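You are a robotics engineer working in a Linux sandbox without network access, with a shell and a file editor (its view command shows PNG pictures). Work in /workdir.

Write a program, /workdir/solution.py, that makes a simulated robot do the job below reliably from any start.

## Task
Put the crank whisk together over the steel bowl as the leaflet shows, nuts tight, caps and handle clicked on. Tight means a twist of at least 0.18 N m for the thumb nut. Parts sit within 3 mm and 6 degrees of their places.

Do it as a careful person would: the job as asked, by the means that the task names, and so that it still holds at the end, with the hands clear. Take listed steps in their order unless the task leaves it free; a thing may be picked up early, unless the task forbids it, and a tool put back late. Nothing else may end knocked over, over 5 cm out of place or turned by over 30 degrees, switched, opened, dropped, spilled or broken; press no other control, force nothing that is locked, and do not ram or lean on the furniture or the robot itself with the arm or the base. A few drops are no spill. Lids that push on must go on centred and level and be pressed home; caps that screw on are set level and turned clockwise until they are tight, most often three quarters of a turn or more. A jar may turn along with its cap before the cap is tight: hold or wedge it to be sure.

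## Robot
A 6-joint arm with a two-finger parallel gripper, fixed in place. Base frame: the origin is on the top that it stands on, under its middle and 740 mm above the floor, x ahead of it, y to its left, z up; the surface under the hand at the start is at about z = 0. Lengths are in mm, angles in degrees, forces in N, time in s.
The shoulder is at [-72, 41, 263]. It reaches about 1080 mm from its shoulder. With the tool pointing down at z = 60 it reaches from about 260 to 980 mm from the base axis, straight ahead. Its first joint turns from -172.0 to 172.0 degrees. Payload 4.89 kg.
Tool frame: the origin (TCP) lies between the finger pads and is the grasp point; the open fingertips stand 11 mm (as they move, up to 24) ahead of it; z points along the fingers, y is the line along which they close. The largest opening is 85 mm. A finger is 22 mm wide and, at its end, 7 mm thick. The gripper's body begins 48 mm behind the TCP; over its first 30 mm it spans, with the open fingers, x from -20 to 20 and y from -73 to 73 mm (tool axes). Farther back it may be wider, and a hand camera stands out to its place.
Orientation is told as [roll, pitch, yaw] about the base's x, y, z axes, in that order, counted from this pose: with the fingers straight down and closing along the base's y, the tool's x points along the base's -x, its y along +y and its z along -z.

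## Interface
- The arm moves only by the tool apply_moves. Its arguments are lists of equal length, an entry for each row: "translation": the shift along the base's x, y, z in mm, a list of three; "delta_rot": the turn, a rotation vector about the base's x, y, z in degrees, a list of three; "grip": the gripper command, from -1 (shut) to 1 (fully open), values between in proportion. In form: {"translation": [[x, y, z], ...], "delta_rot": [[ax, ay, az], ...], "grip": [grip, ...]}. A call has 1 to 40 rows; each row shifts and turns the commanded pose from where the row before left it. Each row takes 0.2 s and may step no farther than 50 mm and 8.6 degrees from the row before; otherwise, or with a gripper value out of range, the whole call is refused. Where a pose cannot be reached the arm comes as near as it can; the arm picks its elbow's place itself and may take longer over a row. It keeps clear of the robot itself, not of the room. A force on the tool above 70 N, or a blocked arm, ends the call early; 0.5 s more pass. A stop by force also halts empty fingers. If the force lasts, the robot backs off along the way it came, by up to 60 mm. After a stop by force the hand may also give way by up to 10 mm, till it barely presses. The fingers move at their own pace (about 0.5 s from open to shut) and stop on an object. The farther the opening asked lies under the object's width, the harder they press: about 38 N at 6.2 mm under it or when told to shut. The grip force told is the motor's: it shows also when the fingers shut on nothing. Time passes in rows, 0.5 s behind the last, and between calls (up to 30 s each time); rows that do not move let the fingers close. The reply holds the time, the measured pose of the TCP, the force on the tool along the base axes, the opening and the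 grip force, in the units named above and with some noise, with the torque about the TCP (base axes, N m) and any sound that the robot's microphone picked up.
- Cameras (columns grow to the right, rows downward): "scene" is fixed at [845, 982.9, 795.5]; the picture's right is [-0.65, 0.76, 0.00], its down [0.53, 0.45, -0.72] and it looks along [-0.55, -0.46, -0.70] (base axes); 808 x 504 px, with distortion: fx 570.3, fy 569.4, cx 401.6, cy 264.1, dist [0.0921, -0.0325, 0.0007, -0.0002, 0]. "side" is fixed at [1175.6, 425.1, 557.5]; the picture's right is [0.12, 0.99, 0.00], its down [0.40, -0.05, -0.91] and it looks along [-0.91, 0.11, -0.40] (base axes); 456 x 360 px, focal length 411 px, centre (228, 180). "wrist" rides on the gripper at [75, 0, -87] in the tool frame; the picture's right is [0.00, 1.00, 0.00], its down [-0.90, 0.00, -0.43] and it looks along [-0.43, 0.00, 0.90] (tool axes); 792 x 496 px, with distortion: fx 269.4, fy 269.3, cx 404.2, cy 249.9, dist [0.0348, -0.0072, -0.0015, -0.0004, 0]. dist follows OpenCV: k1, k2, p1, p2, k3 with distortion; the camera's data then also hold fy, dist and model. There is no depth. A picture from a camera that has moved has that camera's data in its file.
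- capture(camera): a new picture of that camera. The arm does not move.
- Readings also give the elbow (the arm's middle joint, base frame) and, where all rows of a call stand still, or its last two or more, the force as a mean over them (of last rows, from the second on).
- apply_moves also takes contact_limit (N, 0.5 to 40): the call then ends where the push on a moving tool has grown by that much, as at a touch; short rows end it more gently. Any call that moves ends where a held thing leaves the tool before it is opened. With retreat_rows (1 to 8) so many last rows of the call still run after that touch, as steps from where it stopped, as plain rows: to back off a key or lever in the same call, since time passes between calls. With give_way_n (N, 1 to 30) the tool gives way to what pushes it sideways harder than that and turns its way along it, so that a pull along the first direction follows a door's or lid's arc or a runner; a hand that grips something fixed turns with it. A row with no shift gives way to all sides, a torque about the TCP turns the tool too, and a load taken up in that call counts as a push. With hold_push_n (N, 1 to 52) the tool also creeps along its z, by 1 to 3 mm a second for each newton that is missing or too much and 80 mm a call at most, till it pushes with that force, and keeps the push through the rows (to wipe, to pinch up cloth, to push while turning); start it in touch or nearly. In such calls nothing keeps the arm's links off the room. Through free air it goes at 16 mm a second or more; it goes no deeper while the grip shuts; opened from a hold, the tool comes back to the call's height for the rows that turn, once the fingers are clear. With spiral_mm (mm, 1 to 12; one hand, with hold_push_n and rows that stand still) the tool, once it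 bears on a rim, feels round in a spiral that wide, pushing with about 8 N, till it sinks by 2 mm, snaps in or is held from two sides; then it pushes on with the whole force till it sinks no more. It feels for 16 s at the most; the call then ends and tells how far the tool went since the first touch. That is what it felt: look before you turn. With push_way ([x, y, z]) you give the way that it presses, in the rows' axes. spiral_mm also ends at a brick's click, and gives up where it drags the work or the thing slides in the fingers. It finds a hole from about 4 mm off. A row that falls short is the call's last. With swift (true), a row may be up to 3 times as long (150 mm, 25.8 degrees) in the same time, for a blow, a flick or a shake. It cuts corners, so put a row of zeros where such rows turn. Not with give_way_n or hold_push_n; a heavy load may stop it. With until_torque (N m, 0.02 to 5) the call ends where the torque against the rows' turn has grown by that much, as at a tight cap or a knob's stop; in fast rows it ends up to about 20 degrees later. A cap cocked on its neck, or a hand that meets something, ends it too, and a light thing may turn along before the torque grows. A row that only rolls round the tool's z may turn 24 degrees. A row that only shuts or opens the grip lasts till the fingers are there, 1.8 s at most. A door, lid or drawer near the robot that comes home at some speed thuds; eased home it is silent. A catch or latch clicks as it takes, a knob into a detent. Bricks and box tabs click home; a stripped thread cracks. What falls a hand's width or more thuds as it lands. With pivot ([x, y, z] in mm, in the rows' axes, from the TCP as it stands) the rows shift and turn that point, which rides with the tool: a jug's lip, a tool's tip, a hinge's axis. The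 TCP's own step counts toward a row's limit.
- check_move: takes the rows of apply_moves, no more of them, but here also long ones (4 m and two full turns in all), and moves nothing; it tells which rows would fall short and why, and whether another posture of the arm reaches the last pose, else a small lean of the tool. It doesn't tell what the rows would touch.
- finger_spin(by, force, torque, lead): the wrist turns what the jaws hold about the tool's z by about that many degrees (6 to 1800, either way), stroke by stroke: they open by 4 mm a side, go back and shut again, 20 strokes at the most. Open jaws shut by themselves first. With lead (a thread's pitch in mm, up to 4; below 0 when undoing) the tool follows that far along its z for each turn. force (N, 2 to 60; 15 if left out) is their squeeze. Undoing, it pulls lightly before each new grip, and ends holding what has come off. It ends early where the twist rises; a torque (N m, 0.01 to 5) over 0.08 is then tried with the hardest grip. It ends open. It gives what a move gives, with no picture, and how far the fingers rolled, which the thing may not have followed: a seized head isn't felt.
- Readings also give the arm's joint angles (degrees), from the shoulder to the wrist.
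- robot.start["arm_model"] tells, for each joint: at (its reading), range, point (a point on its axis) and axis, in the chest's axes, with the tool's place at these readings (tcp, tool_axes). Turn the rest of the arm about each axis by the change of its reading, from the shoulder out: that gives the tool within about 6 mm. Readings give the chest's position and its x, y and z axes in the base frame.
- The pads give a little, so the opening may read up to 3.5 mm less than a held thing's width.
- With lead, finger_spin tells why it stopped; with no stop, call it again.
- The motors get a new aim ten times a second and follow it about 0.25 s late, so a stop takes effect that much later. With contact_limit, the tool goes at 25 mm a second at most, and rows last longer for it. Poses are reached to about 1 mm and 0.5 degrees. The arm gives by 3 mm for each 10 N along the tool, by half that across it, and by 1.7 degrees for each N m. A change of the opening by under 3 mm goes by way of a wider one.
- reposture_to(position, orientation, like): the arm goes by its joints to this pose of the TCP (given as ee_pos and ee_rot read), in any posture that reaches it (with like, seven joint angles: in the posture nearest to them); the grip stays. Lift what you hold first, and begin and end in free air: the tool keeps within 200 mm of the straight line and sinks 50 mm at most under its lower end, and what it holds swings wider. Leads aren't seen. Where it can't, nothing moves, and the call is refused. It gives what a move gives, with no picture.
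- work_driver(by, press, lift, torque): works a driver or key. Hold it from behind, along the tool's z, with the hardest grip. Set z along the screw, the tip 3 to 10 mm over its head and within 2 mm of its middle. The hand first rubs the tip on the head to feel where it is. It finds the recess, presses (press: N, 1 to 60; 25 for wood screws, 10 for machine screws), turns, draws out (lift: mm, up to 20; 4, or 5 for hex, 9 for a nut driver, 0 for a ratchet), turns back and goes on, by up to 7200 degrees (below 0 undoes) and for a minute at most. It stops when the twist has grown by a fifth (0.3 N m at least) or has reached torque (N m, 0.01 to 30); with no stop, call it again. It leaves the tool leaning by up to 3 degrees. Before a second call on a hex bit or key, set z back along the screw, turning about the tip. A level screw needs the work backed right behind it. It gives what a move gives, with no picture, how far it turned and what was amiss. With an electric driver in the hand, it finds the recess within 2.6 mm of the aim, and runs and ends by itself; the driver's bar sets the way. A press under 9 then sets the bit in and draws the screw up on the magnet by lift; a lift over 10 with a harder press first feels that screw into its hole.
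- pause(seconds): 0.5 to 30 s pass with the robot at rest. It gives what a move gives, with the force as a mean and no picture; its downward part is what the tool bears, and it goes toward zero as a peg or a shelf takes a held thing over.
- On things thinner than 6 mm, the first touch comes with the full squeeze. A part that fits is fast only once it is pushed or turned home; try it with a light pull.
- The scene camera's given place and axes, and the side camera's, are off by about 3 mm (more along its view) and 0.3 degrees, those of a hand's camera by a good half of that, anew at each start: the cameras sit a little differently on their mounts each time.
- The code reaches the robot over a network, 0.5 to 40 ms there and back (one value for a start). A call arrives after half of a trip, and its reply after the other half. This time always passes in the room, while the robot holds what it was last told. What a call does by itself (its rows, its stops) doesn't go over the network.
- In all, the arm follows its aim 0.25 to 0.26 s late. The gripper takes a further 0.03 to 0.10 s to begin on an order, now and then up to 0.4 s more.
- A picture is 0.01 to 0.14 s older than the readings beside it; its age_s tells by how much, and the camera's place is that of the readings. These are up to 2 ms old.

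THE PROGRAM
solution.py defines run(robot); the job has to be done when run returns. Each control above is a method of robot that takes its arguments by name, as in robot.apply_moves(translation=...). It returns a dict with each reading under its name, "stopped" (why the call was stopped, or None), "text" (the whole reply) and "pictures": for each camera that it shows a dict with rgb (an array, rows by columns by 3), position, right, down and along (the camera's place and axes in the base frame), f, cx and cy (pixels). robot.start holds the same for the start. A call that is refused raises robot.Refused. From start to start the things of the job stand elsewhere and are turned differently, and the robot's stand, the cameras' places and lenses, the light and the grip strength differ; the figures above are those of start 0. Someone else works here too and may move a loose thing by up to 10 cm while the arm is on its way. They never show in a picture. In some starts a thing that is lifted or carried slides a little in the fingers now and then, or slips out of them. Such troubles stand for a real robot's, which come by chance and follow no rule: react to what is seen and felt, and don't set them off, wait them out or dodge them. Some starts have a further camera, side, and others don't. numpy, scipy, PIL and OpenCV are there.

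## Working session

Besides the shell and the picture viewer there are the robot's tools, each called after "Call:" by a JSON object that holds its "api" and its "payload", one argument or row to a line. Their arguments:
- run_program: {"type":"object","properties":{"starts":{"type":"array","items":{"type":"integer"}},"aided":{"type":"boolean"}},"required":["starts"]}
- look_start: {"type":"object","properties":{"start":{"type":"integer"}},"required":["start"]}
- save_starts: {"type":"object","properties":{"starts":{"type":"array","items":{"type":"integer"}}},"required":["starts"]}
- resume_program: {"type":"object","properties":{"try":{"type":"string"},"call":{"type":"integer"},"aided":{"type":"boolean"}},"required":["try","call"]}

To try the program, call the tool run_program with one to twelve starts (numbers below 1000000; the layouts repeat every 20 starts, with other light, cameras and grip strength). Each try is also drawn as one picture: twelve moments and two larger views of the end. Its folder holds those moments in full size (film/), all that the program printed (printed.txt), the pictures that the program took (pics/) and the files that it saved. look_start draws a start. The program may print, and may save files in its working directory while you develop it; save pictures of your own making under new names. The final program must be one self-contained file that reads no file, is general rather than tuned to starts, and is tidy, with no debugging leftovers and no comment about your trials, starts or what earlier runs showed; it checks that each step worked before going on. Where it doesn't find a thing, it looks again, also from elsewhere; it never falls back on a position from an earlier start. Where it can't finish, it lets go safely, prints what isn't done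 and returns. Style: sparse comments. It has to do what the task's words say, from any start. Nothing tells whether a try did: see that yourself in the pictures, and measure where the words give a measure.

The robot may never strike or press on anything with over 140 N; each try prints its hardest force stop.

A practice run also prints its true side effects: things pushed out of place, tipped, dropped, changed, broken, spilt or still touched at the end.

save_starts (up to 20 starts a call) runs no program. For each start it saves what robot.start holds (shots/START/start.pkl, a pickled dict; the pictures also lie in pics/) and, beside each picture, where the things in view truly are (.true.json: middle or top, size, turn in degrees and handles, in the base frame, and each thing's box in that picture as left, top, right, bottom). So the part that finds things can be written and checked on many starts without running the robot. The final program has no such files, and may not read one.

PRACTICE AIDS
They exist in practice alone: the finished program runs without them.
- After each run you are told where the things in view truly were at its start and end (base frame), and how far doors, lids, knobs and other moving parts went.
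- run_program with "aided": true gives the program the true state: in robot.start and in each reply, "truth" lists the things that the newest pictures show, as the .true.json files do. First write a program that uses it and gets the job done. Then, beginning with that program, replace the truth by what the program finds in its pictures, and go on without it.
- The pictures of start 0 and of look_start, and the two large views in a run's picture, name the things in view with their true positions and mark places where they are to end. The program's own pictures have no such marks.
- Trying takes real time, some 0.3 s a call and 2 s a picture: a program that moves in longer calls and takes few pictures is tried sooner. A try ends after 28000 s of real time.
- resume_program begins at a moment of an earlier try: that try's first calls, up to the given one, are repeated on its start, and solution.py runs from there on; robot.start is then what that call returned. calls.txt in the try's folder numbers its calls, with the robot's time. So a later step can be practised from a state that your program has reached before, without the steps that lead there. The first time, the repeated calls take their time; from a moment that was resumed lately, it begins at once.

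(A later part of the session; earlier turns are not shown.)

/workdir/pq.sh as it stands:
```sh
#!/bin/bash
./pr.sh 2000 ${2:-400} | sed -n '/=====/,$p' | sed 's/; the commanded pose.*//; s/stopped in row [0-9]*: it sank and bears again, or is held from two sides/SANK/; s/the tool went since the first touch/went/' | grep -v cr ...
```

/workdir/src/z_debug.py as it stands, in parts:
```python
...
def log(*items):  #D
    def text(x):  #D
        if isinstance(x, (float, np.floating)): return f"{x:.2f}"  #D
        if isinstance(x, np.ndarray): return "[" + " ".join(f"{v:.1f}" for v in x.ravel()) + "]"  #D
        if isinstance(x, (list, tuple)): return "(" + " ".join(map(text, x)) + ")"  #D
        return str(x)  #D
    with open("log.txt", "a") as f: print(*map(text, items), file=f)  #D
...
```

Call:
{"api": "run_program", "payload": {
  "starts": [0,1,2,3,4,5,8,9,12,14],
  "aided": true
}}

```text
start 0: the program ran to its end; ended at 242 s after 141 calls; force stops 1, the hardest at 70 N; side effects: none; picture: runs/023_start0/film.png
truly, at the start (base frame, mm): whisk stand middle [121.0, 401.0, 79.0], turned 154.0 degrees; bowl ring middle [-64.0, 214.0, 6.0], turned 73.0 degrees; footed steel bowl middle [-244.0, 371.0, 52.0], turned 45.0 degrees; gear bridge middle [-39.0, 614.0, 37.0], turned -137.0 degrees; spacer middle [373.0, 611.0, 20.0], turned -81.0 degrees; wire whisk middle [290.0, 931.0, 64.0], turned 105.0 degrees; small gear middle [468.0, 806.0, 9.0], turned -117.0 degrees; spacer middle [229.0, 706.0, 20.0], turned -165.0 degrees; wire whisk middle [279.0, 566.0, 22.0], turned -30.0 degrees; small gear middle [225.0, 968.0, 9.0], turned 141.0 degrees; crank gear middle [123.0, 908.0, 32.0], turned 35.0 degrees; sugar funnel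 middle [233.0, 877.0, 116.0], turned 45.0 degrees; thumb nut middle [427.0, 398.0, 8.0], turned 140.0 degrees; spindle cap middle [267.0, 761.0, 7.0], turned -104.0 degrees; thumb nut middle [198.0, 609.0, 8.0], turned 144.0 degrees; spindle cap middle [272.0, 629.0, 7.0], turned 9.0 degrees
truly, at the end (base frame, mm): whisk stand middle [118.0, 412.0, 79.0], turned 149.0 degrees; bowl ring middle [53.0, 386.0, 27.0], turned 81.0 degrees; footed steel bowl middle [-244.0, 371.0, 52.0], turned 45.0 degrees; gear bridge middle [-39.0, 614.0, 37.0], turned -137.0 degrees; spacer middle [373.0, 611.0, 20.0], turned -81.0 degrees; wire whisk middle [290.0, 931.0, 64.0], turned 105.0 degrees; small gear middle [468.0, 806.0, 9.0], turned -117.0 degrees; spacer middle [229.0, 706.0, 20.0], turned -165.0 degrees; wire whisk middle [279.0, 566.0, 22.0], turned -30.0 degrees; small gear middle [225.0, 968.0, 9.0], turned 141.0 degrees; crank gear middle [123.0, 908.0, 32.0], turned 35.0 degrees; sugar funnel middle [233.0, 877.0, 116.0], turned 45.0 degrees; thumb nut middle [427.0, 398.0, 8.0], turned 140.0 degrees; spindle cap middle [267.0, 761.0, 7.0], turned -104.0 degrees; thumb nut middle [198.0, 609.0, 8.0], turned 144.0 degrees; spindle cap middle [272.0, 629.0, 7.0], turned 9.0 degrees
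Stopped, as the ring could not be built in: no way to a place to look from. Not built in: ring, bowl, spacer, spacer, bridge, nut, nut, whisk, whisk, gear, gear, cap, cap, funnel, crank, handle, blue cap.

start 1: the program ran to its end; ended at 1588 s after 836 calls; force stops 1, the hardest at 72 N; side effects: none; picture: runs/023_start1/film.png
truly, at the start (base frame, mm): whisk stand middle [381.0, 290.0, 79.0], turned 4.0 degrees; bowl ring middle [129.0, 258.0, 6.0], turned -16.0 degrees; footed steel bowl middle [-3.0, 488.0, 52.0], turned -82.0 degrees; gear bridge middle [406.0, 442.0, 37.0], turned 0.0 degrees; spacer middle [650.0, 277.0, 20.0], turned 160.0 degrees; wire whisk middle [801.0, 324.0, 22.0], turned -142.0 degrees; small gear middle [839.0, 535.0, 9.0], turned -117.0 degrees; spacer middle [657.0, 331.0, 20.0], turned -90.0 degrees; wire whisk middle [798.0, 219.0, 22.0], turned -115.0 degrees; small gear middle [588.0, 288.0, 9.0], turned 159.0 degrees; crank gear middle [767.0, 193.0, 32.0], turned 47.0 degrees; sugar funnel middle [785.0, 455.0, 116.0], turned 0.0 degrees; thumb nut middle [715.0, 542.0, 8.0], turned 179.0 degrees; spindle cap middle [592.0, 197.0, 7.0], turned -68.0 degrees; thumb nut middle [610.0, 376.0, 8.0], turned -114.0 degrees; spindle cap middle [874.0, 329.0, 7.0], turned 29.0 degrees
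truly, at the end (base frame, mm): whisk stand middle [381.0, 289.0, 79.0], turned 4.0 degrees; bowl ring middle [381.0, 289.0, 24.0], turned -12.0 degrees; footed steel bowl middle [380.0, 289.0, 70.0], turned -72.0 degrees; gear bridge middle [379.0, 317.0, 169.0], turned 4.0 degrees; wire whisk middle [340.0, 288.0, 111.0], turned -142.0 degrees; small gear middle [424.0, 292.0, 158.0], turned 129.0 degrees; spacer middle [508.0, 298.0, 113.0], turned 169.0 degrees; wire whisk middle [424.0, 292.0, 111.0], turned -124.0 degrees; small gear middle [340.0, 288.0, 158.0], turned 41.0 degrees; crank gear middle [767.0, 193.0, 32.0], turned 46.0 degrees; sugar funnel middle [785.0, 455.0, 116.0], turned 0.0 degrees; thumb nut middle [253.0, 281.0, 153.0], turned -145.0 degrees; thumb nut middle [508.0, 297.0, 153.0], turned 155.0 degrees; axle cap middle [509.0, 102.0, 8.0], turned -19.0 degrees; crank handle middle [443.0, 155.0, 19.0], turned -135.0 degrees
Stopped, as the cap could not be built in: the arm stopped on its way (it fell short). Not built in: cap, funnel, crank, handle, blue cap.

start 2: the program ran to its end; ended at 442 s after 275 calls; force stops 0; side effects: none; picture: runs/023_start2/film.png
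truly, at the start (base frame, mm): whisk stand middle [383.0, -97.0, 79.0], turned 58.0 degrees; bowl ring middle [213.0, 101.0, 6.0], turned -71.0 degrees; footed steel bowl middle [381.0, 300.0, 52.0], turned 44.0 degrees; gear bridge middle [592.0, 49.0, 37.0], turned -43.0 degrees; spacer middle [648.0, -159.0, 20.0], turned -173.0 degrees; wire whisk middle [597.0, -169.0, 22.0], turned 148.0 degrees; small gear middle [944.0, -116.0, 9.0], turned 112.0 degrees; spacer middle [667.0, -432.0, 20.0], turned -135.0 degrees; wire whisk middle [850.0, -284.0, 26.0], turned 9.0 degrees; small gear middle [750.0, -463.0, 9.0], turned 92.0 degrees; crank gear middle [656.0, -264.0, 32.0], turned -14.0 degrees; sugar funnel middle [865.0, -236.0, 116.0], turned -40.0 degrees; thumb nut middle [675.0, -516.0, 8.0], turned -35.0 degrees; spindle cap middle [701.0, -399.0, 7.0], turned 125.0 degrees; thumb nut middle [921.0, -403.0, 8.0], turned -130.0 degrees; spindle cap middle [415.0, -418.0, 7.0], turned -74.0 degrees
truly, at the end (base frame, mm): whisk stand middle [384.0, -97.0, 79.0], turned 58.0 degrees; bowl ring middle [384.0, -97.0, 24.0], turned -79.0 degrees; footed steel bowl middle [384.0, -98.0, 70.0], turned -62.0 degrees; gear bridge middle [592.0, 49.0, 37.0], turned -43.0 degrees; spacer middle [315.0, -206.0, 113.0], turned 110.0 degrees; wire whisk middle [597.0, -169.0, 22.0], turned 148.0 degrees; small gear middle [944.0, -116.0, 9.0], turned 112.0 degrees; spacer middle [639.0, -414.0, 10.0], turned -136.0 degrees; wire whisk middle [850.0, -284.0, 26.0], turned 9.0 degrees; small gear middle [750.0, -463.0, 9.0], turned 92.0 degrees; crank gear middle [656.0, -264.0, 32.0], turned -14.0 degrees; sugar funnel middle [865.0, -236.0, 116.0], turned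 -40.0 degrees; thumb nut middle [675.0, -516.0, 8.0], turned -35.0 degrees; spindle cap middle [701.0, -399.0, 7.0], turned 125.0 degrees; thumb nut middle [921.0, -403.0, 8.0], turned -130.0 degrees; spindle cap middle [415.0, -418.0, 7.0], turned -74.0 degrees
Stopped, as the spacer could not be built in: no way to a place to look from. Not built in: spacer, bridge, nut, nut, whisk, whisk, gear, gear, cap, cap, funnel, crank, handle, blue cap.

start 3: the program ran to its end; ended at 1388 s after 721 calls; force stops 0; side effects: none; picture: runs/023_start3/film.png
truly, at the start (base frame, mm): whisk stand middle [470.0, -81.0, 79.0], turned -45.0 degrees; bowl ring middle [286.0, 112.0, 6.0], turned -33.0 degrees; footed steel bowl middle [344.0, 379.0, 52.0], turned -55.0 degrees; gear bridge middle [571.0, 82.0, 37.0], turned -46.0 degrees; spacer middle [649.0, -178.0, 20.0], turned -143.0 degrees; wire whisk middle [875.0, -319.0, 22.0], turned -57.0 degrees; small gear middle [710.0, -234.0, 9.0], turned -52.0 degrees; spacer middle [628.0, -324.0, 20.0], turned -20.0 degrees; wire whisk middle [786.0, -429.0, 22.0], turned 149.0 degrees; small gear middle [620.0, -230.0, 9.0], turned -170.0 degrees; crank gear middle [407.0, -435.0, 32.0], turned 178.0 degrees; sugar funnel middle [831.0, -244.0, 116.0], turned -51.0 degrees; thumb nut middle [337.0, -224.0, 8.0], turned 2.0 degrees; spindle cap middle [570.0, -38.0, 7.0], turned 130.0 degrees; thumb nut middle [664.0, -410.0, 8.0], turned -14.0 degrees; spindle cap middle [492.0, -258.0, 7.0], turned 13.0 degrees
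truly, at the end (base frame, mm): whisk stand middle [470.0, -81.0, 79.0], turned -45.0 degrees; bowl ring middle [471.0, -83.0, 24.0], turned -25.0 degrees; footed steel bowl middle [471.0, -83.0, 70.0], turned -90.0 degrees; gear bridge middle [489.0, -62.0, 169.0], turned -45.0 degrees; spacer middle [379.0, 9.0, 113.0], turned 144.0 degrees; wire whisk middle [501.0, -111.0, 111.0], turned -130.0 degrees; small gear middle [440.0, -53.0, 158.0], turned -124.0 degrees; spacer middle [561.0, -172.0, 113.0], turned -11.0 degrees; wire whisk middle [440.0, -53.0, 111.0], turned 177.0 degrees; small gear middle [501.0, -111.0, 158.0], turned 37.0 degrees; crank gear middle [481.0, -92.0, 181.0], turned -43.0 degrees; sugar funnel middle [515.0, -36.0, 148.0], turned 9.0 degrees; thumb nut middle [379.0, 9.0, 153.0], turned -54.0 degrees; spindle cap middle [501.0, -111.0, 175.0], turned -112.0 degrees; thumb nut middle [561.0, -172.0, 153.0], turned -35.0 degrees; spindle cap middle [441.0, -53.0, 174.0], turned -77.0 degrees

start 4: the program ran to its end; ended at 2042 s after 999 calls; force stops 0; side effects: none; picture: runs/023_start4/film.png
truly, at the start (base frame, mm): whisk stand middle [470.0, -59.0, 79.0], turned -49.0 degrees; bowl ring middle [279.0, 97.0, 6.0], turned -43.0 degrees; footed steel bowl middle [336.0, 368.0, 52.0], turned -116.0 degrees; gear bridge middle [576.0, 72.0, 37.0], turned -51.0 degrees; spacer middle [861.0, -372.0, 20.0], turned -75.0 degrees; wire whisk middle [903.0, -66.0, 22.0], turned -51.0 degrees; small gear middle [543.0, -512.0, 9.0], turned 74.0 degrees; spacer middle [961.0, -314.0, 20.0], turned 38.0 degrees; wire whisk middle [438.0, -349.0, 22.0], turned 31.0 degrees; small gear middle [775.0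, -44.0, 9.0], turned -45.0 degrees; crank gear middle [643.0, -367.0, 32.0], turned 39.0 degrees; sugar funnel middle [868.0, -244.0, 116.0], turned -45.0 degrees; thumb nut middle [622.0, -236.0, 8.0], turned 106.0 degrees; spindle cap middle [424.0, -339.0, 7.0], turned 136.0 degrees; thumb nut middle [415.0, -260.0, 8.0], turned 164.0 degrees; spindle cap middle [393.0, -202.0, 7.0], turned 115.0 degrees
truly, at the end (base frame, mm): whisk stand middle [469.0, -59.0, 79.0], turned -49.0 degrees; bowl ring middle [470.0, -59.0, 24.0], turned -27.0 degrees; footed steel bowl middle [469.0, -58.0, 70.0], turned -159.0 degrees; gear bridge middle [490.0, -41.0, 169.0], turned -48.0 degrees; spacer middle [554.0, -154.0, 113.0], turned -50.0 degrees; wire whisk middle [498.0, -90.0, 111.0], turned 3.0 degrees; small gear middle [443.0, -28.0, 158.0], turned 92.0 degrees; spacer middle [384.0, 37.0, 113.0], turned -145.0 degrees; wire whisk middle [443.0, -28.0, 111.0], turned 156.0 degrees; small gear middle [498.0, -91.0, 158.0], turned -128.0 degrees; crank gear middle [473.0, -73.0, 181.0], turned -77.0 degrees; sugar funnel middle [518.0, -17.0, 148.0], turned 17.0 degrees; thumb nut middle [554.0, -155.0, 153.0], turned 58.0 degrees; spindle cap middle [443.0, -28.0, 176.0], turned 172.0 degrees; thumb nut middle [385.0, 37.0, 153.0], turned -151.0 degrees; spindle cap middle [498.0, -90.0, 175.0], turned 27.0 degrees
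Stopped, as the blue cap could not be built in: the blue cap slipped out of the fingers. Not built in: blue cap.

start 5: the program ran to its end; ended at 1350 s after 696 calls; force stops 0; side effects: none; picture: runs/023_start5/film.png
truly, at the start (base frame, mm): whisk stand middle [415.0, -191.0, 79.0], turned 75.0 degrees; bowl ring middle [208.0, -35.0, 6.0], turned -51.0 degrees; footed steel bowl middle [361.0, 319.0, 52.0], turned 106.0 degrees; gear bridge middle [597.0, -19.0, 37.0], turned -44.0 degrees; spacer middle [925.0, -413.0, 20.0], turned 157.0 degrees; wire whisk middle [562.0, -386.0, 22.0], turned -54.0 degrees; small gear middle [708.0, -456.0, 9.0], turned 169.0 degrees; spacer middle [584.0, -337.0, 20.0], turned -71.0 degrees; wire whisk middle [778.0, -452.0, 22.0], turned 176.0 degrees; small gear middle [658.0, -505.0, 9.0], turned 66.0 degrees; crank gear middle [678.0, -318.0, 32.0], turned -46.0 degrees; sugar funnel middle [858.0, -309.0, 116.0], turned -59.0 degrees; thumb nut middle [607.0, -247.0, 8.0], turned -167.0 degrees; spindle cap middle [561.0, -411.0, 7.0], turned -50.0 degrees; thumb nut middle [884.0, -460.0, 8.0], turned -112.0 degrees; spindle cap middle [816.0, -538.0, 7.0], turned -154.0 degrees
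truly, at the end (base frame, mm): whisk stand middle [414.0, -191.0, 79.0], turned 75.0 degrees; bowl ring middle [416.0, -191.0, 24.0], turned -61.0 degrees; footed steel bowl middle [415.0, -191.0, 70.0], turned 46.0 degrees; gear bridge middle [441.0, -198.0, 169.0], turned -105.0 degrees; spacer middle [380.0, -314.0, 113.0], turned -153.0 degrees; wire whisk middle [426.0, -150.0, 111.0], turned -51.0 degrees; small gear middle [404.0, -232.0, 158.0], turned 117.0 degrees; spacer middle [448.0, -67.0, 113.0], turned -98.0 degrees; wire whisk middle [404.0, -232.0, 111.0], turned -3.0 degrees; small gear middle [426.0, -150.0, 158.0], turned 75.0 degrees; crank gear middle [411.0, -205.0, 181.0], turned -103.0 degrees; sugar funnel middle [476.0, -207.0, 148.0], turned -58.0 degrees; thumb nut middle [380.0, -314.0, 153.0], turned 170.0 degrees; spindle cap middle [426.0, -150.0, 174.0], turned -63.0 degrees; thumb nut middle [447.0, -67.0, 153.0], turned -133.0 degrees; spindle cap middle [404.0, -232.0, 176.0], turned 163.0 degrees

start 8: the program ran to its end; ended at 1340 s after 755 calls; force stops 1, the hardest at 70 N; side effects: none; picture: runs/023_start8/film.png
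truly, at the start (base frame, mm): whisk stand middle [424.0, 277.0, 79.0], turned -2.0 degrees; bowl ring middle [140.0, 297.0, 6.0], turned 30.0 degrees; footed steel bowl middle [57.0, 545.0, 52.0], turned -158.0 degrees; gear bridge middle [441.0, 468.0, 37.0], turned 0.0 degrees; spacer middle [902.0, 273.0, 20.0], turned 1.0 degrees; wire whisk middle [655.0, 454.0, 78.0], turned 0.0 degrees; small gear middle [910.0, 94.0, 9.0], turned 91.0 degrees; spacer middle [813.0, 268.0, 20.0], turned -97.0 degrees; wire whisk middle [844.0, 205.0, 22.0], turned 149.0 degrees; small gear middle [696.0, 195.0, 9.0], turned -178.0 degrees; crank gear middle [737.0, 359.0, 32.0], turned 7.0 degrees; sugar funnel middle [820.0, 453.0, 116.0], turned 0.0 degrees; thumb nut middle [423.0, 105.0, 8.0], turned -9.0 degrees; spindle cap middle [594.0, 143.0, 7.0], turned 117.0 degrees; thumb nut middle [715.0, 584.0, 8.0], turned -3.0 degrees; spindle cap middle [625.0, 312.0, 7.0], turned 69.0 degrees
truly, at the end (base frame, mm): whisk stand middle [423.0, 276.0, 79.0], turned -1.0 degrees; bowl ring middle [425.0, 276.0, 24.0], turned -2.0 degrees; footed steel bowl middle [427.0, 276.0, 70.0], turned 152.0 degrees; gear bridge middle [424.0, 303.0, 170.0], turned -1.0 degrees; spacer middle [295.0, 279.0, 113.0], turned 2.0 degrees; wire whisk middle [465.0, 276.0, 111.0], turned -22.0 degrees; small gear middle [466.0, 276.0, 158.0], turned 98.0 degrees; spacer middle [551.0, 273.0, 113.0], turned -48.0 degrees; wire whisk middle [382.0, 277.0, 111.0], turned 9.0 degrees; small gear middle [382.0, 276.0, 158.0], turned -177.0 degrees; crank gear middle [439.0, 276.0, 181.0], turned 0.0 degrees; sugar funnel middle [425.0, 340.0, 149.0], turned 59.0 degrees; thumb nut middle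 [295.0, 279.0, 153.0], turned -58.0 degrees; spindle cap middle [382.0, 277.0, 175.0], turned 131.0 degrees; thumb nut middle [551.0, 273.0, 153.0], turned -26.0 degrees; spindle cap middle [466.0, 276.0, 174.0], turned 131.0 degrees

start 9: the program ran to its end; ended at 1681 s after 881 calls; force stops 0; side effects: none; picture: runs/023_start9/film.png
truly, at the start (base frame, mm): whisk stand middle [348.0, 44.0, 79.0], turned 89.0 degrees; bowl ring middle [190.0, 93.0, 6.0], turned 15.0 degrees; footed steel bowl middle [111.0, 316.0, 52.0], turned -173.0 degrees; gear bridge middle [427.0, 278.0, 37.0], turned -2.0 degrees; spacer middle [935.0, -20.0, 20.0], turned 0.0 degrees; wire whisk middle [835.0, 393.0, 23.0], turned -84.0 degrees; small gear middle [682.0, 191.0, 9.0], turned 53.0 degrees; spacer middle [598.0, 164.0, 20.0], turned 132.0 degrees; wire whisk middle [741.0, 89.0, 22.0], turned 4.0 degrees; small gear middle [785.0, 443.0, 9.0], turned 76.0 degrees; crank gear middle [499.0, 114.0, 32.0], turned -145.0 degrees; sugar funnel middle [832.0, 302.0, 116.0], turned 2.0 degrees; thumb nut middle [900.0, 111.0, 8.0], turned 166.0 degrees; spindle cap middle [709.0, 74.0, 7.0], turned -171.0 degrees; thumb nut middle [805.0, -102.0, 8.0], turned -151.0 degrees; spindle cap middle [651.0, -19.0, 7.0], turned -98.0 degrees
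truly, at the end (base frame, mm): whisk stand middle [346.0, 44.0, 79.0], turned 89.0 degrees; bowl ring middle [345.0, 43.0, 24.0], turned -20.0 degrees; footed steel bowl middle [344.0, 44.0, 70.0], turned 45.0 degrees; gear bridge middle [374.0, 43.0, 170.0], turned -91.0 degrees; spacer middle [343.0, -84.0, 113.0], turned -50.0 degrees; wire whisk middle [345.0, 2.0, 111.0], turned -93.0 degrees; small gear middle [345.0, 2.0, 158.0], turned -157.0 degrees; spacer middle [349.0, 171.0, 113.0], turned 180.0 degrees; wire whisk middle [348.0, 85.0, 111.0], turned -157.0 degrees; small gear middle [347.0, 86.0, 158.0], turned -38.0 degrees; crank gear middle [346.0, 29.0, 181.0], turned -94.0 degrees; sugar funnel middle [411.0, 42.0, 149.0], turned -19.0 degrees; thumb nut middle [343.0, -84.0, 153.0], turned 103.0 degrees; spindle cap middle [348.0, 86.0, 174.0], turned 142.0 degrees; thumb nut middle [349.0, 172.0, 153.0], turned -148.0 degrees; spindle cap middle [345.0, 2.0, 175.0], turned -147.0 degrees

start 12: the program ran to its end; ended at 1438 s after 789 calls; force stops 1, the hardest at 70 N; side effects: none; picture: runs/023_start12/film.png
truly, at the start (base frame, mm): whisk stand middle [312.0, 137.0, 79.0], turned -97.0 degrees; bowl ring middle [121.0, 203.0, 6.0], turned -19.0 degrees; footed steel bowl middle [72.0, 416.0, 52.0], turned -17.0 degrees; gear bridge middle [391.0, 395.0, 37.0], turned 8.0 degrees; spacer middle [941.0, 173.0, 20.0], turned -158.0 degrees; wire whisk middle [675.0, 484.0, 22.0], turned -64.0 degrees; small gear middle [773.0, 16.0, 9.0], turned 172.0 degrees; spacer middle [516.0, 193.0, 20.0], turned 76.0 degrees; wire whisk middle [649.0, 79.0, 22.0], turned 9.0 degrees; small gear middle [920.0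, 382.0, 9.0], turned -170.0 degrees; crank gear middle [502.0, 82.0, 32.0], turned -150.0 degrees; sugar funnel middle [822.0, 401.0, 116.0], turned -4.0 degrees; thumb nut middle [466.0, 210.0, 8.0], turned 178.0 degrees; spindle cap middle [728.0, 314.0, 7.0], turned -29.0 degrees; thumb nut middle [786.0, 176.0, 8.0], turned 76.0 degrees; spindle cap middle [808.0, 309.0, 7.0], turned 50.0 degrees
truly, at the end (base frame, mm): whisk stand middle [310.0, 138.0, 79.0], turned -97.0 degrees; bowl ring middle [310.0, 139.0, 24.0], turned -91.0 degrees; footed steel bowl middle [311.0, 140.0, 70.0], turned -134.0 degrees; gear bridge middle [338.0, 134.0, 169.0], turned -98.0 degrees; spacer middle [327.0, 265.0, 113.0], turned -95.0 degrees; wire whisk middle [304.0, 95.0, 111.0], turned -86.0 degrees; small gear middle [316.0, 180.0, 158.0], turned -90.0 degrees; spacer middle [294.0, 11.0, 113.0], turned 79.0 degrees; wire whisk middle [316.0, 180.0, 111.0], turned -41.0 degrees; small gear middle [304.0, 95.0, 158.0], turned -148.0 degrees; crank gear middle [308.0, 123.0, 181.0], turned -98.0 degrees; sugar funnel middle [374.0, 129.0, 148.0], turned -31.0 degrees; thumb nut middle [327.0, 265.0, 153.0], turned -65.0 degrees; spindle cap middle [316.0, 180.0, 174.0], turned 169.0 degrees; thumb nut middle [294.0, 11.0, 153.0], turned 49.0 degrees; spindle cap middle [305.0, 95.0, 174.0], turned -80.0 degrees

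start 14: the program ran to its end; ended at 1973 s after 1491 calls; force stops 0; side effects: none; picture: runs/023_start14/film.png
truly, at the start (base frame, mm): whisk stand middle [440.0, 125.0, 79.0], turned 0.0 degrees; bowl ring middle [284.0, -58.0, 6.0], turned 64.0 degrees; footed steel bowl middle [66.0, 273.0, 52.0], turned 125.0 degrees; gear bridge middle [405.0, 292.0, 37.0], turned 174.0 degrees; spacer middle [733.0, 484.0, 20.0], turned 96.0 degrees; wire whisk middle [916.0, 136.0, 22.0], turned 17.0 degrees; small gear middle [971.0, 270.0, 9.0], turned -55.0 degrees; spacer middle [609.0, -93.0, 20.0], turned 97.0 degrees; wire whisk middle [646.0, -12.0, 22.0], turned -158.0 degrees; small gear middle [759.0, 159.0, 9.0], turned 101.0 degrees; crank gear middle [829.0, -100.0, 32.0], turned 108.0 degrees; sugar funnel middle [836.0, 300.0, 116.0], turned 1.0 degrees; thumb nut middle [703.0, 148.0, 8.0], turned -44.0 degrees; spindle cap middle [437.0, -31.0, 7.0], turned -30.0 degrees; thumb nut middle [698.0, 211.0, 8.0], turned -140.0 degrees; spindle cap middle [861.0, 63.0, 7.0], turned -82.0 degrees
truly, at the end (base frame, mm): whisk stand middle [440.0, 125.0, 79.0], turned 0.0 degrees; bowl ring middle [440.0, 124.0, 24.0], turned 124.0 degrees; footed steel bowl middle [438.0, 124.0, 70.0], turned 85.0 degrees; gear bridge middle [439.0, 152.0, 170.0], turned 0.0 degrees; spacer middle [313.0, 125.0, 113.0], turned 139.0 degrees; wire whisk middle [916.0, 136.0, 22.0], turned 17.0 degrees; small gear middle [971.0, 270.0, 9.0], turned -55.0 degrees; spacer middle [568.0, 124.0, 113.0], turned 59.0 degrees; wire whisk middle [646.0, -12.0, 22.0], turned -158.0 degrees; small gear middle [759.0, 159.0, 9.0], turned 101.0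 degrees; crank gear middle [829.0, -100.0, 32.0], turned 108.0 degrees; sugar funnel middle [836.0, 300.0, 116.0], turned 1.0 degrees; thumb nut middle [568.0, 125.0, 153.0], turned -120.0 degrees; spindle cap middle [437.0, -31.0, 7.0], turned -30.0 degrees; thumb nut middle [540.0, -164.0, 8.0], turned 74.0 degrees; spindle cap middle [861.0, 63.0, 7.0], turned -82.0 degrees
Stopped, as the nut could not be built in: no way to take it. Not built in: nut, whisk, whisk, gear, gear, cap, cap, funnel, crank, handle, blue cap.
```

```bash
cd /workdir; for s in 0 1 2 3 4 5 8 9 12 14; do echo "--- $s"; grep "TROUBLE\|END\|thud\|short" runs/023_start$s/log.txt | cut -c1-170 | uniq -c | head -24; done
```

```text
--- 0
      1 TROUBLE the ring slipped out of the fingers
      7 TROUBLE no way to a place to look from
      1 END 241.80 72.46 295 MB
--- 1
      1 TROUBLE the bowl slipped out of the fingers
      1 TROUBLE the spacer slipped out of the fingers
      1    ! call 248 stopped in row 19: the held thing left the tool heard: thud
      1 TROUBLE the nut slipped out of the fingers
      1 TROUBLE the arm stopped on its way (stopped in row 1: the force on the tool passed its limit at 72 N (the readings are from after the stop); the commanded pose is now the
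      1 TROUBLE the cap slipped out of the fingers
      1 TROUBLE the cap is not to be found
      6 TROUBLE the arm stopped on its way (it fell short)
      1 END 1587.50 203.51 292 MB
--- 2
      1    ! call 61 stopped in row 10: the held thing left the tool heard: thud
      1 TROUBLE the spacer slipped out of the fingers
      4 TROUBLE the grasp missed
      1 TROUBLE it is not where it was
      3 TROUBLE no way to a place to look from
      1 END 442.10 103.85 295 MB
--- 3
      1 TROUBLE the ring slipped out of the fingers
      1 END 1385.60 153.44 297 MB
--- 4
      1 TROUBLE it is not where it was
      1    ! call 435 None heard: thud
      1 TROUBLE the blue cap slipped out of the fingers
      3 TROUBLE it does not go in
      1 TROUBLE it is not where it was
      2 TROUBLE it does not go in
      1    ! call 708 stopped in row 26: the held thing left the tool heard: thud
      1 TROUBLE the blue cap slipped out of the fingers
      1 END 2029.40 163.71 299 MB
--- 5
      1 END 1347.80 128.94 289 MB
--- 8
      1 TROUBLE the arm stopped on its way (stopped in row 1: the force on the tool passed its limit at 70 N (the readings are from after the stop); the commanded pose is now the
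      1 END 1338.10 134.42 288 MB
--- 9
      1 TROUBLE the grasp missed
      1 TROUBLE it is not where it was
      1    short: would fall short: row 12 (row 12: the arm would meet the robot's body; short by 3.0 mm and 5.0 degrees; no clear posture reaches the last pose from here; it doe
      1 TROUBLE the whisk slipped out of the fingers
      2 TROUBLE it does not go in
      1 END 1678.80 159.29 292 MB
--- 12
      1 TROUBLE the grasp missed
      1 TROUBLE it is not where it was
      1 TROUBLE the arm stopped on its way (stopped in row 2: the force on the tool passed its limit at 70 N (the readings are from after the stop); the commanded pose is now the
      1 END 1435.30 140.00 291 MB
--- 14
      1 TROUBLE it is caught
      2 TROUBLE the nut slipped out of the fingers
      6 TROUBLE no way to take it
      1 END 1970.60 311.87 291 MB
```

```bash
cd /workdir && grep -v "candidate\|   pic\|   seen\|   held\|width\|confirm" runs/023_start3/log.txt | cut -c1-150 | sed 's/stopped in row [0-9]*: //; s/it sank and bears again, or is held from two sides/SANK/'
```

```text
mount [73.7 -1.5 -86.7]
== ring 0 76.00 39.29
  plan ring 0.00 30 4.81 ([0.0 0.0 70.0])
   ! call 26 the held thing left the tool
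TROUBLE the ring slipped out of the fingers
== ring 1 125.40 50.17
  gone ()
  plan ring 0.00 30 4.71 ([0.0 0.0 70.0])
  in hand [-0.0 0.0 -0.1] [-0.0 -0.0 -0.0]
  in hand [-0.1 0.0 -0.1] [-0.0 0.1 -0.0]
  host [0.0 0.0 0.0] 0.00 -1.00
   at [0.2 0.0 0.4] [-1.5 0.0 5.5]
  check [0.1 0.1 1.8] 0.89 1.00
== bowl 0 186.20 64.19
  plan bowl 12.00 38 1.22 ([0.0 0.0 70.0])
  in hand [-1.8 2.9 -1.3] [-1.5 -0.6 0.1]
  in hand [0.3 -1.4 2.0] [0.6 0.7 -0.4]
  host [0.5 0.0 0.0] 0.58 -1.00
   at [-0.1 0.4 3.1] [0.6 3.2 1.4]
   at [-0.5 0.7 2.2] [1.9 4.3 2.2]
   felt [1.7 1.7 -1.1] [1.3 1.5 3.0]
  check [-0.4 -0.7 0.8] 0.37 1.00
  measure bowl [0.8 -1.6 0.0] [0.0 0.0 0.0] 0.61 3
== spacer 0 259.10 68.71
  plan spacer 0.00 40 2.27 ([0.0 0.0 70.0])
  in hand [-0.0 -0.0 -0.0] [0.0 -0.1 0.0]
  in hand [0.0 0.0 -0.1] [0.0 -0.0 0.0]
  host [0.3 -0.4 0.0] 0.58 -1.00
   at [0.8 0.0 52.0] [-1.3 1.4 7.0]
   at [0.9 -0.1 52.0] [-0.6 0.7 7.1]
   ! call 101 SANK
   felt [1.2 -0.7 -0.1] [0.1 -0.3 -0.5]
  check [-0.1 -0.2 2.3] 0.78 1.00
== spacer 0 315.40 74.74
  plan spacer 0.00 40 3.16 ([0.0 0.0 70.0])
  in hand [-0.1 -0.0 0.1] [0.0 -0.0 -0.0]
  in hand [-0.0 0.0 0.1] [-0.0 0.0 0.0]
  host [0.4 0.2 0.0] 0.74 1.00
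   at [0.5 -0.7 51.9] [1.1 1.5 8.6]
   at [0.5 -0.7 51.9] [1.1 1.9 8.7]
   ! call 123 SANK
   felt [0.6 -0.9 0.0] [-1.3 1.0 4.7]
  check [-0.2 -0.3 1.0] 0.67 1.00
== bridge 0 370.10 79.37
  plan bridge 0.00 62 3.82 ([0.0 0.0 70.0])
  in hand [-0.0 0.0 -0.1] [0.0 0.1 -0.1]
  in hand [0.0 0.1 -0.1] [0.1 -0.1 -0.1]
  host [-0.3 0.1 0.0] 0.61 -1.00
   at [1.1 -0.2 9.1] [-3.5 2.9 3.5]
   at [1.1 -0.3 8.4] [-3.2 2.4 7.1]
   ! call 160 SANK
   felt [-0.3 -0.2 -0.7] [0.6 0.5 -2.3]
  check [0.3 -0.3 0.2] 0.85 1.00
== nut 0 425.60 82.45
  plan nut 0.00 46 2.17 ([0.0 0.0 70.0])
  in hand [-0.3 0.0 0.3] [-0.0 -0.3 0.0]
  in hand [-0.5 0.1 0.7] [-0.0 -0.3 -0.0]
  host [15.0 -10.0 0.0] 0.00 -1.00
   at [0.6 -0.7 7.2] [-1.0 -2.4 6.9]
   spun 177.50 42.00
   spun 174.90 42.00
   ! call 190 the twist at the wrist rose to the torque asked for
   spun 173.90 42.00
  check [-0.0 -0.2 -0.1] 0.67 1.00
== nut 0 619.00 86.25
  plan nut 0.00 46 2.71 ([0.0 0.0 70.0])
  in hand [-0.2 0.0 0.2] [0.0 -0.3 0.0]
  in hand [-0.7 0.0 1.0] [-0.0 -0.1 -0.0]
  host [-9.6 2.5 0.0] 0.39 -1.00
   at [0.6 -0.2 7.8] [2.4 -3.0 4.3]
   spun 177.60 44.50
   spun 174.70 44.00
   ! call 220 the twist at the wrist rose to the torque asked for
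   spun 174.20 41.90
  check [0.0 -0.0 -0.2] 0.67 1.00
  measure bridge [-0.1 -0.5 0.0] [0.0 0.0 0.2] 0.87 3
== whisk 0 823.40 91.91
  plan whisk 45.00 27 3.55 ([0.0 0.0 70.0])
  in hand [-0.3 0.0 0.5] [0.0 3.2 0.0]
  in hand [0.9 0.0 -1.6] [-0.1 0.8 -0.0]
  host [-0.1 0.4 0.0] 0.98 -1.00
   at [-0.4 -0.6 51.6] [-0.4 -0.3 -0.2]
   at [0.1 -0.0 15.0] [-0.3 0.0 -0.2]
   at [0.2 0.3 -0.3] [-0.5 1.1 4.3]
  check [0.3 -0.1 1.8] 0.64 1.00
  measure whisk [-0.1 -0.8 0.0] [0.0 0.0 0.0] 0.59 3
== whisk 0 899.70 103.05
  plan whisk 45.00 27 3.51 ([0.0 0.0 70.0])
  in hand [-0.2 -0.0 0.2] [-0.1 0.4 -0.1]
  in hand [-0.1 -0.1 -0.1] [-0.1 1.3 -0.1]
  host [0.0 0.2 0.0] 0.94 -1.00
   at [0.1 0.5 55.4] [0.1 0.7 -0.4]
   at [0.1 0.2 19.8] [-0.7 0.1 -0.3]
   at [-0.1 0.3 3.1] [-0.2 -0.9 -0.9]
   at [-0.1 0.3 0.7] [-0.2 -0.1 3.6]
  check [0.1 0.2 -0.9] 0.59 1.00
  measure whisk [-0.6 0.5 0.0] [0.0 0.0 0.0] 0.65 3
== gear 0 971.20 108.79
  plan gear 8.00 45 4.43 ([0.0 0.0 70.0])
  in hand [0.8 0.0 -1.1] [-0.0 0.5 0.0]
  in hand [-0.1 0.0 0.1] [0.0 -0.2 -0.0]
  host [-0.2 -0.0 0.0] 0.66 -1.00
   at [-0.4 -0.0 1.3] [-0.9 0.6 0.3]
  check [-0.2 -0.3 -1.1] 0.58 1.00
== gear 0 1025.80 119.62
  plan gear 8.00 45 4.66 ([0.0 0.0 70.0])
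  in hand [-1.6 0.0 1.5] [-0.0 -1.0 0.0]
  in hand [-0.7 0.0 0.5] [0.0 -1.4 -0.0]
  host [-0.2 0.1 0.0] 0.68 -1.00
   at [1.1 -0.9 14.2] [3.2 -3.0 5.1]
   at [1.2 -0.9 14.1] [3.8 -3.2 4.6]
   felt [1.0 -1.4 -1.4] [3.5 -1.1 5.1]
  check [0.3 0.1 -0.3] 0.55 0.93
== cap 0 1088.60 126.68
  plan cap 0.00 34 2.43 ([0.0 0.0 70.0])
  in hand [0.1 0.0 -0.1] [-0.0 0.2 -0.0]
  in hand [-0.7 0.0 1.0] [-0.0 -1.4 0.0]
  host [-0.4 0.3 0.0] 0.81 -1.00
   ! call 358 None heard: snap
   at [0.4 -0.2 0.5] [-1.6 1.3 5.9]
   push 12 [0.4 -0.2 0.5] [-3.3 2.1 13.9]
   push 20 [0.5 -0.2 0.5] [-4.6 3.0 19.0]
   push 30 [1.0 -0.6 -1.6] [-4.1 3.3 28.2]
   push 40 [1.2 -0.9 -3.4] [-5.7 5.3 38.9]
  check [0.2 0.3 1.4] 0.79 1.00
== cap 0 1136.70 133.73
  plan cap 22.00 34 6.85 ([14.0 0.0 12.0] [14.0 0.0 70.0])
  in hand [0.3 0.0 -0.9] [-0.0 -0.9 0.0]
  in hand [0.2 0.0 -0.7] [-0.0 -4.1 0.0]
  host [0.0 0.2 0.0] 0.91 -1.00
   ! call 406 None heard: snap
   at [0.1 0.8 1.3] [-1.7 1.1 6.2]
   push 12 [0.2 0.7 1.3] [-2.9 1.1 13.0]
   push 20 [0.5 0.6 1.2] [-5.1 2.8 22.3]
   push 30 [1.1 0.1 -1.1] [-2.4 1.3 29.0]
   push 40 [1.6 -0.3 -3.6] [-4.9 1.1 39.6]
  check [0.7 0.7 1.4] 0.88 1.00
== funnel 0 1204.10 139.95
  plan funnel 0.00 76 1.16 ([0.0 0.0 70.0])
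  in hand [-0.2 0.0 -0.1] [-0.0 -0.3 0.0]
  in hand [-0.2 -0.1 -0.1] [0.0 -0.3 -0.0]
  host [0.2 0.2 0.0] 0.93 -1.00
   at [0.6 0.2 -0.1] [-0.6 0.0 0.1]
  check [-0.1 0.2 0.3] 0.87 0.93
== crank 0 1234.40 142.21
  plan crank 0.00 39.50 2.31 ([0.0 0.0 70.0])
  in hand [-0.1 -0.0 0.0] [0.0 -0.1 0.0]
  in hand [-0.1 -0.1 0.0] [0.1 -0.1 0.0]
  host [-0.0 -0.0 0.0] 0.87 -1.00
   at [-0.0 -0.3 0.8] [-2.2 0.9 8.7]
  check [-0.1 -0.1 -0.3] 0.56 0.96
  measure crank [-0.3 0.8 0.0] [0.0 0.0 0.4] 0.41 3
== handle 0 1283.80 146.59
  plan handle 0.00 40.50 1.52 ([0.0 0.0 70.0])
  in hand [-0.6 -0.1 0.8] [0.0 0.2 0.0]
  in hand [-0.6 -0.0 0.8] [-0.0 -0.0 0.0]
  host [0.2 -0.6 0.0] 0.52 -1.00
   ! call 466 None heard: snap
   at [0.4 -0.2 0.4] [2.7 -2.2 5.5]
   push 12 [0.7 -0.5 0.1] [1.3 -1.8 12.0]
   push 20 [1.2 -0.5 -0.2] [0.0 0.6 20.8]
   push 30 [1.3 -0.9 -7.5] [1.2 -1.6 24.5]
   push 40 [0.9 -0.7 -31.4] [1.4 -0.6 14.5]
  check [0.2 0.2 1.7] 0.61 1.00
== blue cap 0 1328.20 149.45
  plan blue cap 8.00 39 2.80 ([0.0 0.0 70.0])
  in hand [0.3 -0.0 -0.6] [0.0 -0.4 -0.0]
  in hand [0.5 -0.0 -0.8] [-0.0 2.4 0.0]
  host [-0.6 1.0 0.0] 0.74 -1.00
   at [0.3 -0.3 2.2] [-0.7 0.8 5.9]
   ! call 494 None heard: snap
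   push 12 [0.0 0.0 1.5] [-3.2 0.8 13.6]
   push 20 [0.0 0.1 1.5] [-4.3 2.0 21.3]
   push 30 [0.1 -0.5 -0.6] [-7.7 2.4 28.0]
   push 40 [0.5 -0.8 -4.3] [-8.6 -0.6 36.6]
  check [0.2 0.1 0.9] 0.86 1.00
  measure crank [0.3 -0.3 0.0] [0.0 0.0 1.2] 0.42 3
END 1385.60 153.44 297 MB
```

View /workdir/runs/023_start3/film.png

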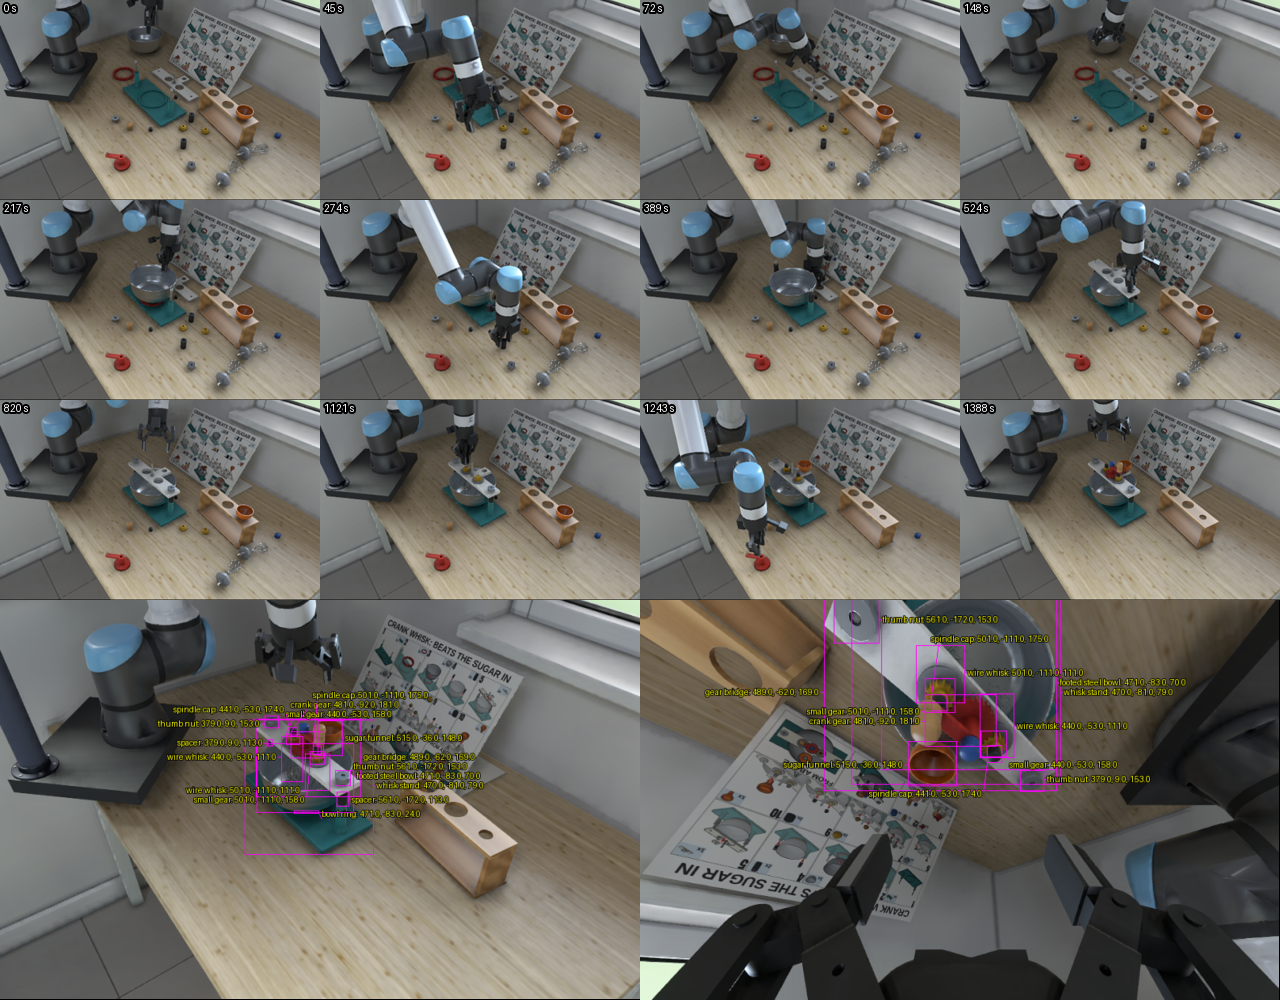

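```bash
cd /workdir; cat > ev.py <<'EOF'
import sys,re,glob
def rows(d):
    out={}
    for l in open(d+'/replies.txt'):
        n=int(l.split()[0]); g=lambda k:(re.search(k+r': (\[[^\]]*\]|[-\d.]+)',l) or [0,''])[1]
        extra=[p.strip()[:70] for p in l.split('|') if p.strip().startswith(('stopped','heard'))]
        out[n]=f"{n} t{g('time_s')} {g('ee_pos')} f{g(' force')} w{g('grip_width')} {' '.join(extra)}".replace(', ',' ')
    return out
if __name__=='__main__':
    if sys.argv[2]=='lost':
        for d in sorted(glob.glob(f'runs/{sys.argv[1]}_*')):
            R=rows(d)
            for n,l in R.items():
                if 'left the tool' in l or 'thud' in l: print(d[5:],'\n   ',R[n-1],'\n   ',l)
    else:
        R=rows(sorted(glob.glob(f'runs/{sys.argv[1]}' if '_' in sys.argv[1] else f'runs/*_start{sys.argv[1]}'))[-1])
        for n in range(int(sys.argv[2]),int(sys.argv[3])+1): print(R[n])
EOF
python3 ev.py 023 lost
```

```text
023_start1 
    38 t170.0 [-98.2 471.3 174.3] f[-0.1 0.6 -2.3] w4.3  
    39 t173.0 [-82.2 476.6 271.1] f[-0.3 0.3 1.0] w0.2 stopped in row 7: the held thing left the tool; the commanded pose is 
023_start1 
    86 t264.1 [657.5 331.5 113.0] f[0.2 -0.6 -0.1] w21.3  
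    87 t267.0 [632.0 325.5 211.8] f[0.1 0.7 -0.7] w0.0 stopped in row 8: the held thing left the tool; the commanded pose is 
023_start1 
    247 t656.8 [713.9 542.1 98.1] f[-0.7 0.1 -1.3] w30.4  
    248 t662.1 [421.8 412.5 241.4] f[1.1 -0.1 0.7] w0.0 heard: thud stopped in row 19: the held thing left the tool; the commanded pose is
023_start1 
    495 t1373.1 [872.1 329.9 96.3] f[-0.2 -0.5 -0.6] w15.7  
    496 t1379.0 [476.1 304.2 283.9] f[0.1 -0.3 -0.2] w0.0 stopped in row 23: the held thing left the tool; the commanded pose is
023_start14 
    277 t737.5 [540.5 -163.7 28.0] f[-0.4 0.2 -0.3] w29.5  
    278 t742.4 [539.9 -163.8 96.6] f[1.0 -0.4 -0.1] w0.1 stopped in row 18: the held thing left the tool; the commanded pose is
023_start14 
    384 t926.0 [540.8 -162.1 98.3] f[-0.8 -0.1 -0.6] w27.7  
    385 t928.6 [540.6 -163.7 64.3] f[-0.2 -0.2 0.0] w0.0 stopped in row 4: the held thing left the tool; the commanded pose is 
023_start2 
    60 t216.2 [667.3 -431.5 111.9] f[1.1 0.4 -0.4] w21.4  
    61 t219.6 [590.9 -404.1 232.5] f[-0.1 -0.3 -0.3] w0.0 heard: thud stopped in row 10: the held thing left the tool; the commanded pose is
023_start3 
    25 t121.8 [326.8 140.8 30.7] f[0.1 -0.5 1.0] w11.9  
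    26 t125.4 [327.5 141.2 75.2] f[-0.1 0.8 -0.4] w0.0 stopped in row 13: the held thing left the tool; the commanded pose is
023_start4 
    434 t1338.1 [501.7 -98.8 234.9] f[2.0 1.2 16.4] w24.7  
    435 t1340.3 [501.5 -98.9 235.2] f[0.6 -0.6 0.6] w41.0 heard: thud
023_start4 
    440 t1353.2 [729.7 -319.9 28.0] f[0.0 -0.1 0.7] w20.6  
    441 t1357.1 [729.6 -319.9 79.0] f[-0.8 0.0 0.7] w0.1 stopped in row 15: the held thing left the tool; the commanded pose is
023_start4 
    707 t2023.1 [468.4 -57.8 266.4] f[-0.8 -0.2 -0.1] w20.2  
    708 t2029.4 [659.0 -281.2 102.9] f[0.1 -0.4 -0.1] w0.0 heard: thud stopped in row 26: the held thing left the tool; the commanded pose is
023_start9 
    216 t788.0 [739.2 149.5 38.7] f[0.1 -0.3 0.9] w8.6  
    217 t792.2 [739.9 148.7 92.2] f[-1.0 -0.3 0.3] w0.0 stopped in row 16: the held thing left the tool; the commanded pose is
```

```bash
cd /workdir && cat > lg.sh <<'EOF'
#!/bin/bash
# lg.sh START [from-regex] [lines]
d=$(ls -d runs/*_start$1 | tail -1); [[ $1 == *_* ]] && d=runs/$1
grep -v "candidate\|   seen" $d/log.txt | sed 's/stopped in row [0-9]*: //; s/it sank and bears again, or is held from two sides/SANK/' | cut -c1-130 | awk -v r="${2:-.}" '$0~r{f=1} f' | head -${3:-60} | tr '\n' '|' | sed 's/| */|/g; s/|==/\n==/g; s/-0\.0\b/0/g; s/\b0\.0\b/0/g; s/\.00\b//g'; echo
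EOF
chmod +x lg.sh; ./lg.sh 0 . 60; python3 ev.py 0 24 45 | cut -c1-170
```

```text
   pic 1|pic 2|pic 3|pic 4|pic 5|pic 6|pic 7|pic 8|pic 9|pic 10|pic 11|pic 12|pic 13|pic 14|pic 15|pic 16|mount [74.0 0.6 -87.6]
== ring 0 80.80 37.66|plan ring 0 30 5.62 ([0 0 70.0])|pic 17|confirm [-64.3 214.0 0] [-0.5 0.4 0] 1 0.55|width 10.80 12|pic 18|held [0.7 0 0] 0.40|pic 19|in hand [0 0 -0.2] [0 0 0]|! call 46 the force on the tool passed its limit at 70 N (the readings are from after the stop)|TROUBLE the ring slipped out of the fingers
== ring 1 147.90 51.23|pic 20|pic 21|pic 22|gone ()|pic 23|pic 24|pic 25|pic 26|gone ((gear 0.50))|pic 27|pic 28|pic 29|pic 30|pic 31|pic 32|pic 33|pic 34|TROUBLE no way to a place to look from
== ring 2 234.50 71.94|TROUBLE no way to a place to look from
== ring 3 235.70 72.03|TROUBLE no way to a place to look from
== ring 4 236.90 72.12|TROUBLE no way to a place to look from
== ring 5 238.10 72.20|TROUBLE no way to a place to look from
== ring 6 239.30 72.30|TROUBLE no way to a place to look from
== ring 7 240.60 72.37|TROUBLE no way to a place to look from|END 241.80 72.46 295 MB|
24 t122.0 [-77.5 261.6 95.2] f[0.8 0.3 -0.4] w29.6 
25 t122.8 [-77.6 263.2 95.3] f[0.0 0.3 0.7] w29.6 
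26 t123.5 [-77.7 262.3 95.5] f[-0.4 -0.7 -0.4] w29.6 
27 t124.2 [-76.9 262.4 95.1] f[-0.1 -0.5 0.0] w29.6 
28 t125.0 [-77.7 261.9 95.1] f[0.3 -0.4 -0.5] w29.6 
29 t125.7 [-77.7 261.9 95.1] f[-0.4 -1.7 1.2] w29.6 
30 t126.4 [-77.6 263.0 95.0] f[0.1 0.6 0.2] w29.6 
31 t130.2 [-77.6 262.3 32.2] f[-0.6 0.0 -0.4] w29.6 
32 t130.9 [-77.3 262.3 30.2] f[-0.2 0.1 0.3] w29.6 
33 t131.6 [-77.3 262.1 30.2] f[0.1 0.8 0.9] w29.6 
34 t132.3 [-77.6 261.8 30.1] f[-0.7 0.5 -0.3] w29.6 
35 t133.1 [-78.4 262.6 28.9] f[0.2 0.7 0.1] w29.6 
36 t133.8 [-78.5 262.7 29.9] f[0.4 -0.7 -0.3] w29.6 
37 t134.5 [-77.9 261.8 31.0] f[0.2 -0.2 0.0] w29.6 
38 t135.3 [-77.1 262.8 29.8] f[-0.9 -0.3 -0.9] w29.6 
39 t136.0 [-77.4 262.2 30.3] f[0.1 0.4 -0.6] w29.6 
40 t136.7 [-77.5 262.2 30.3] f[0.6 0.7 -0.4] w29.6 
41 t137.5 [-77.4 262.0 31.2] f[-0.1 -0.7 -0.8] w29.6 
42 t138.2 [-77.1 262.3 30.3] f[0.2 -1.3 0.3] w29.6 
43 t138.9 [-78.2 262.9 30.4] f[-0.7 -0.3 -0.5] w29.6 
44 t139.9 [-78.3 263.2 31.4] f[0.0 0.0 0.1] w10.8 
45 t144.5 [-77.3 261.8 100.5] f[0.1 0.5 -0.6] w10.8 
```

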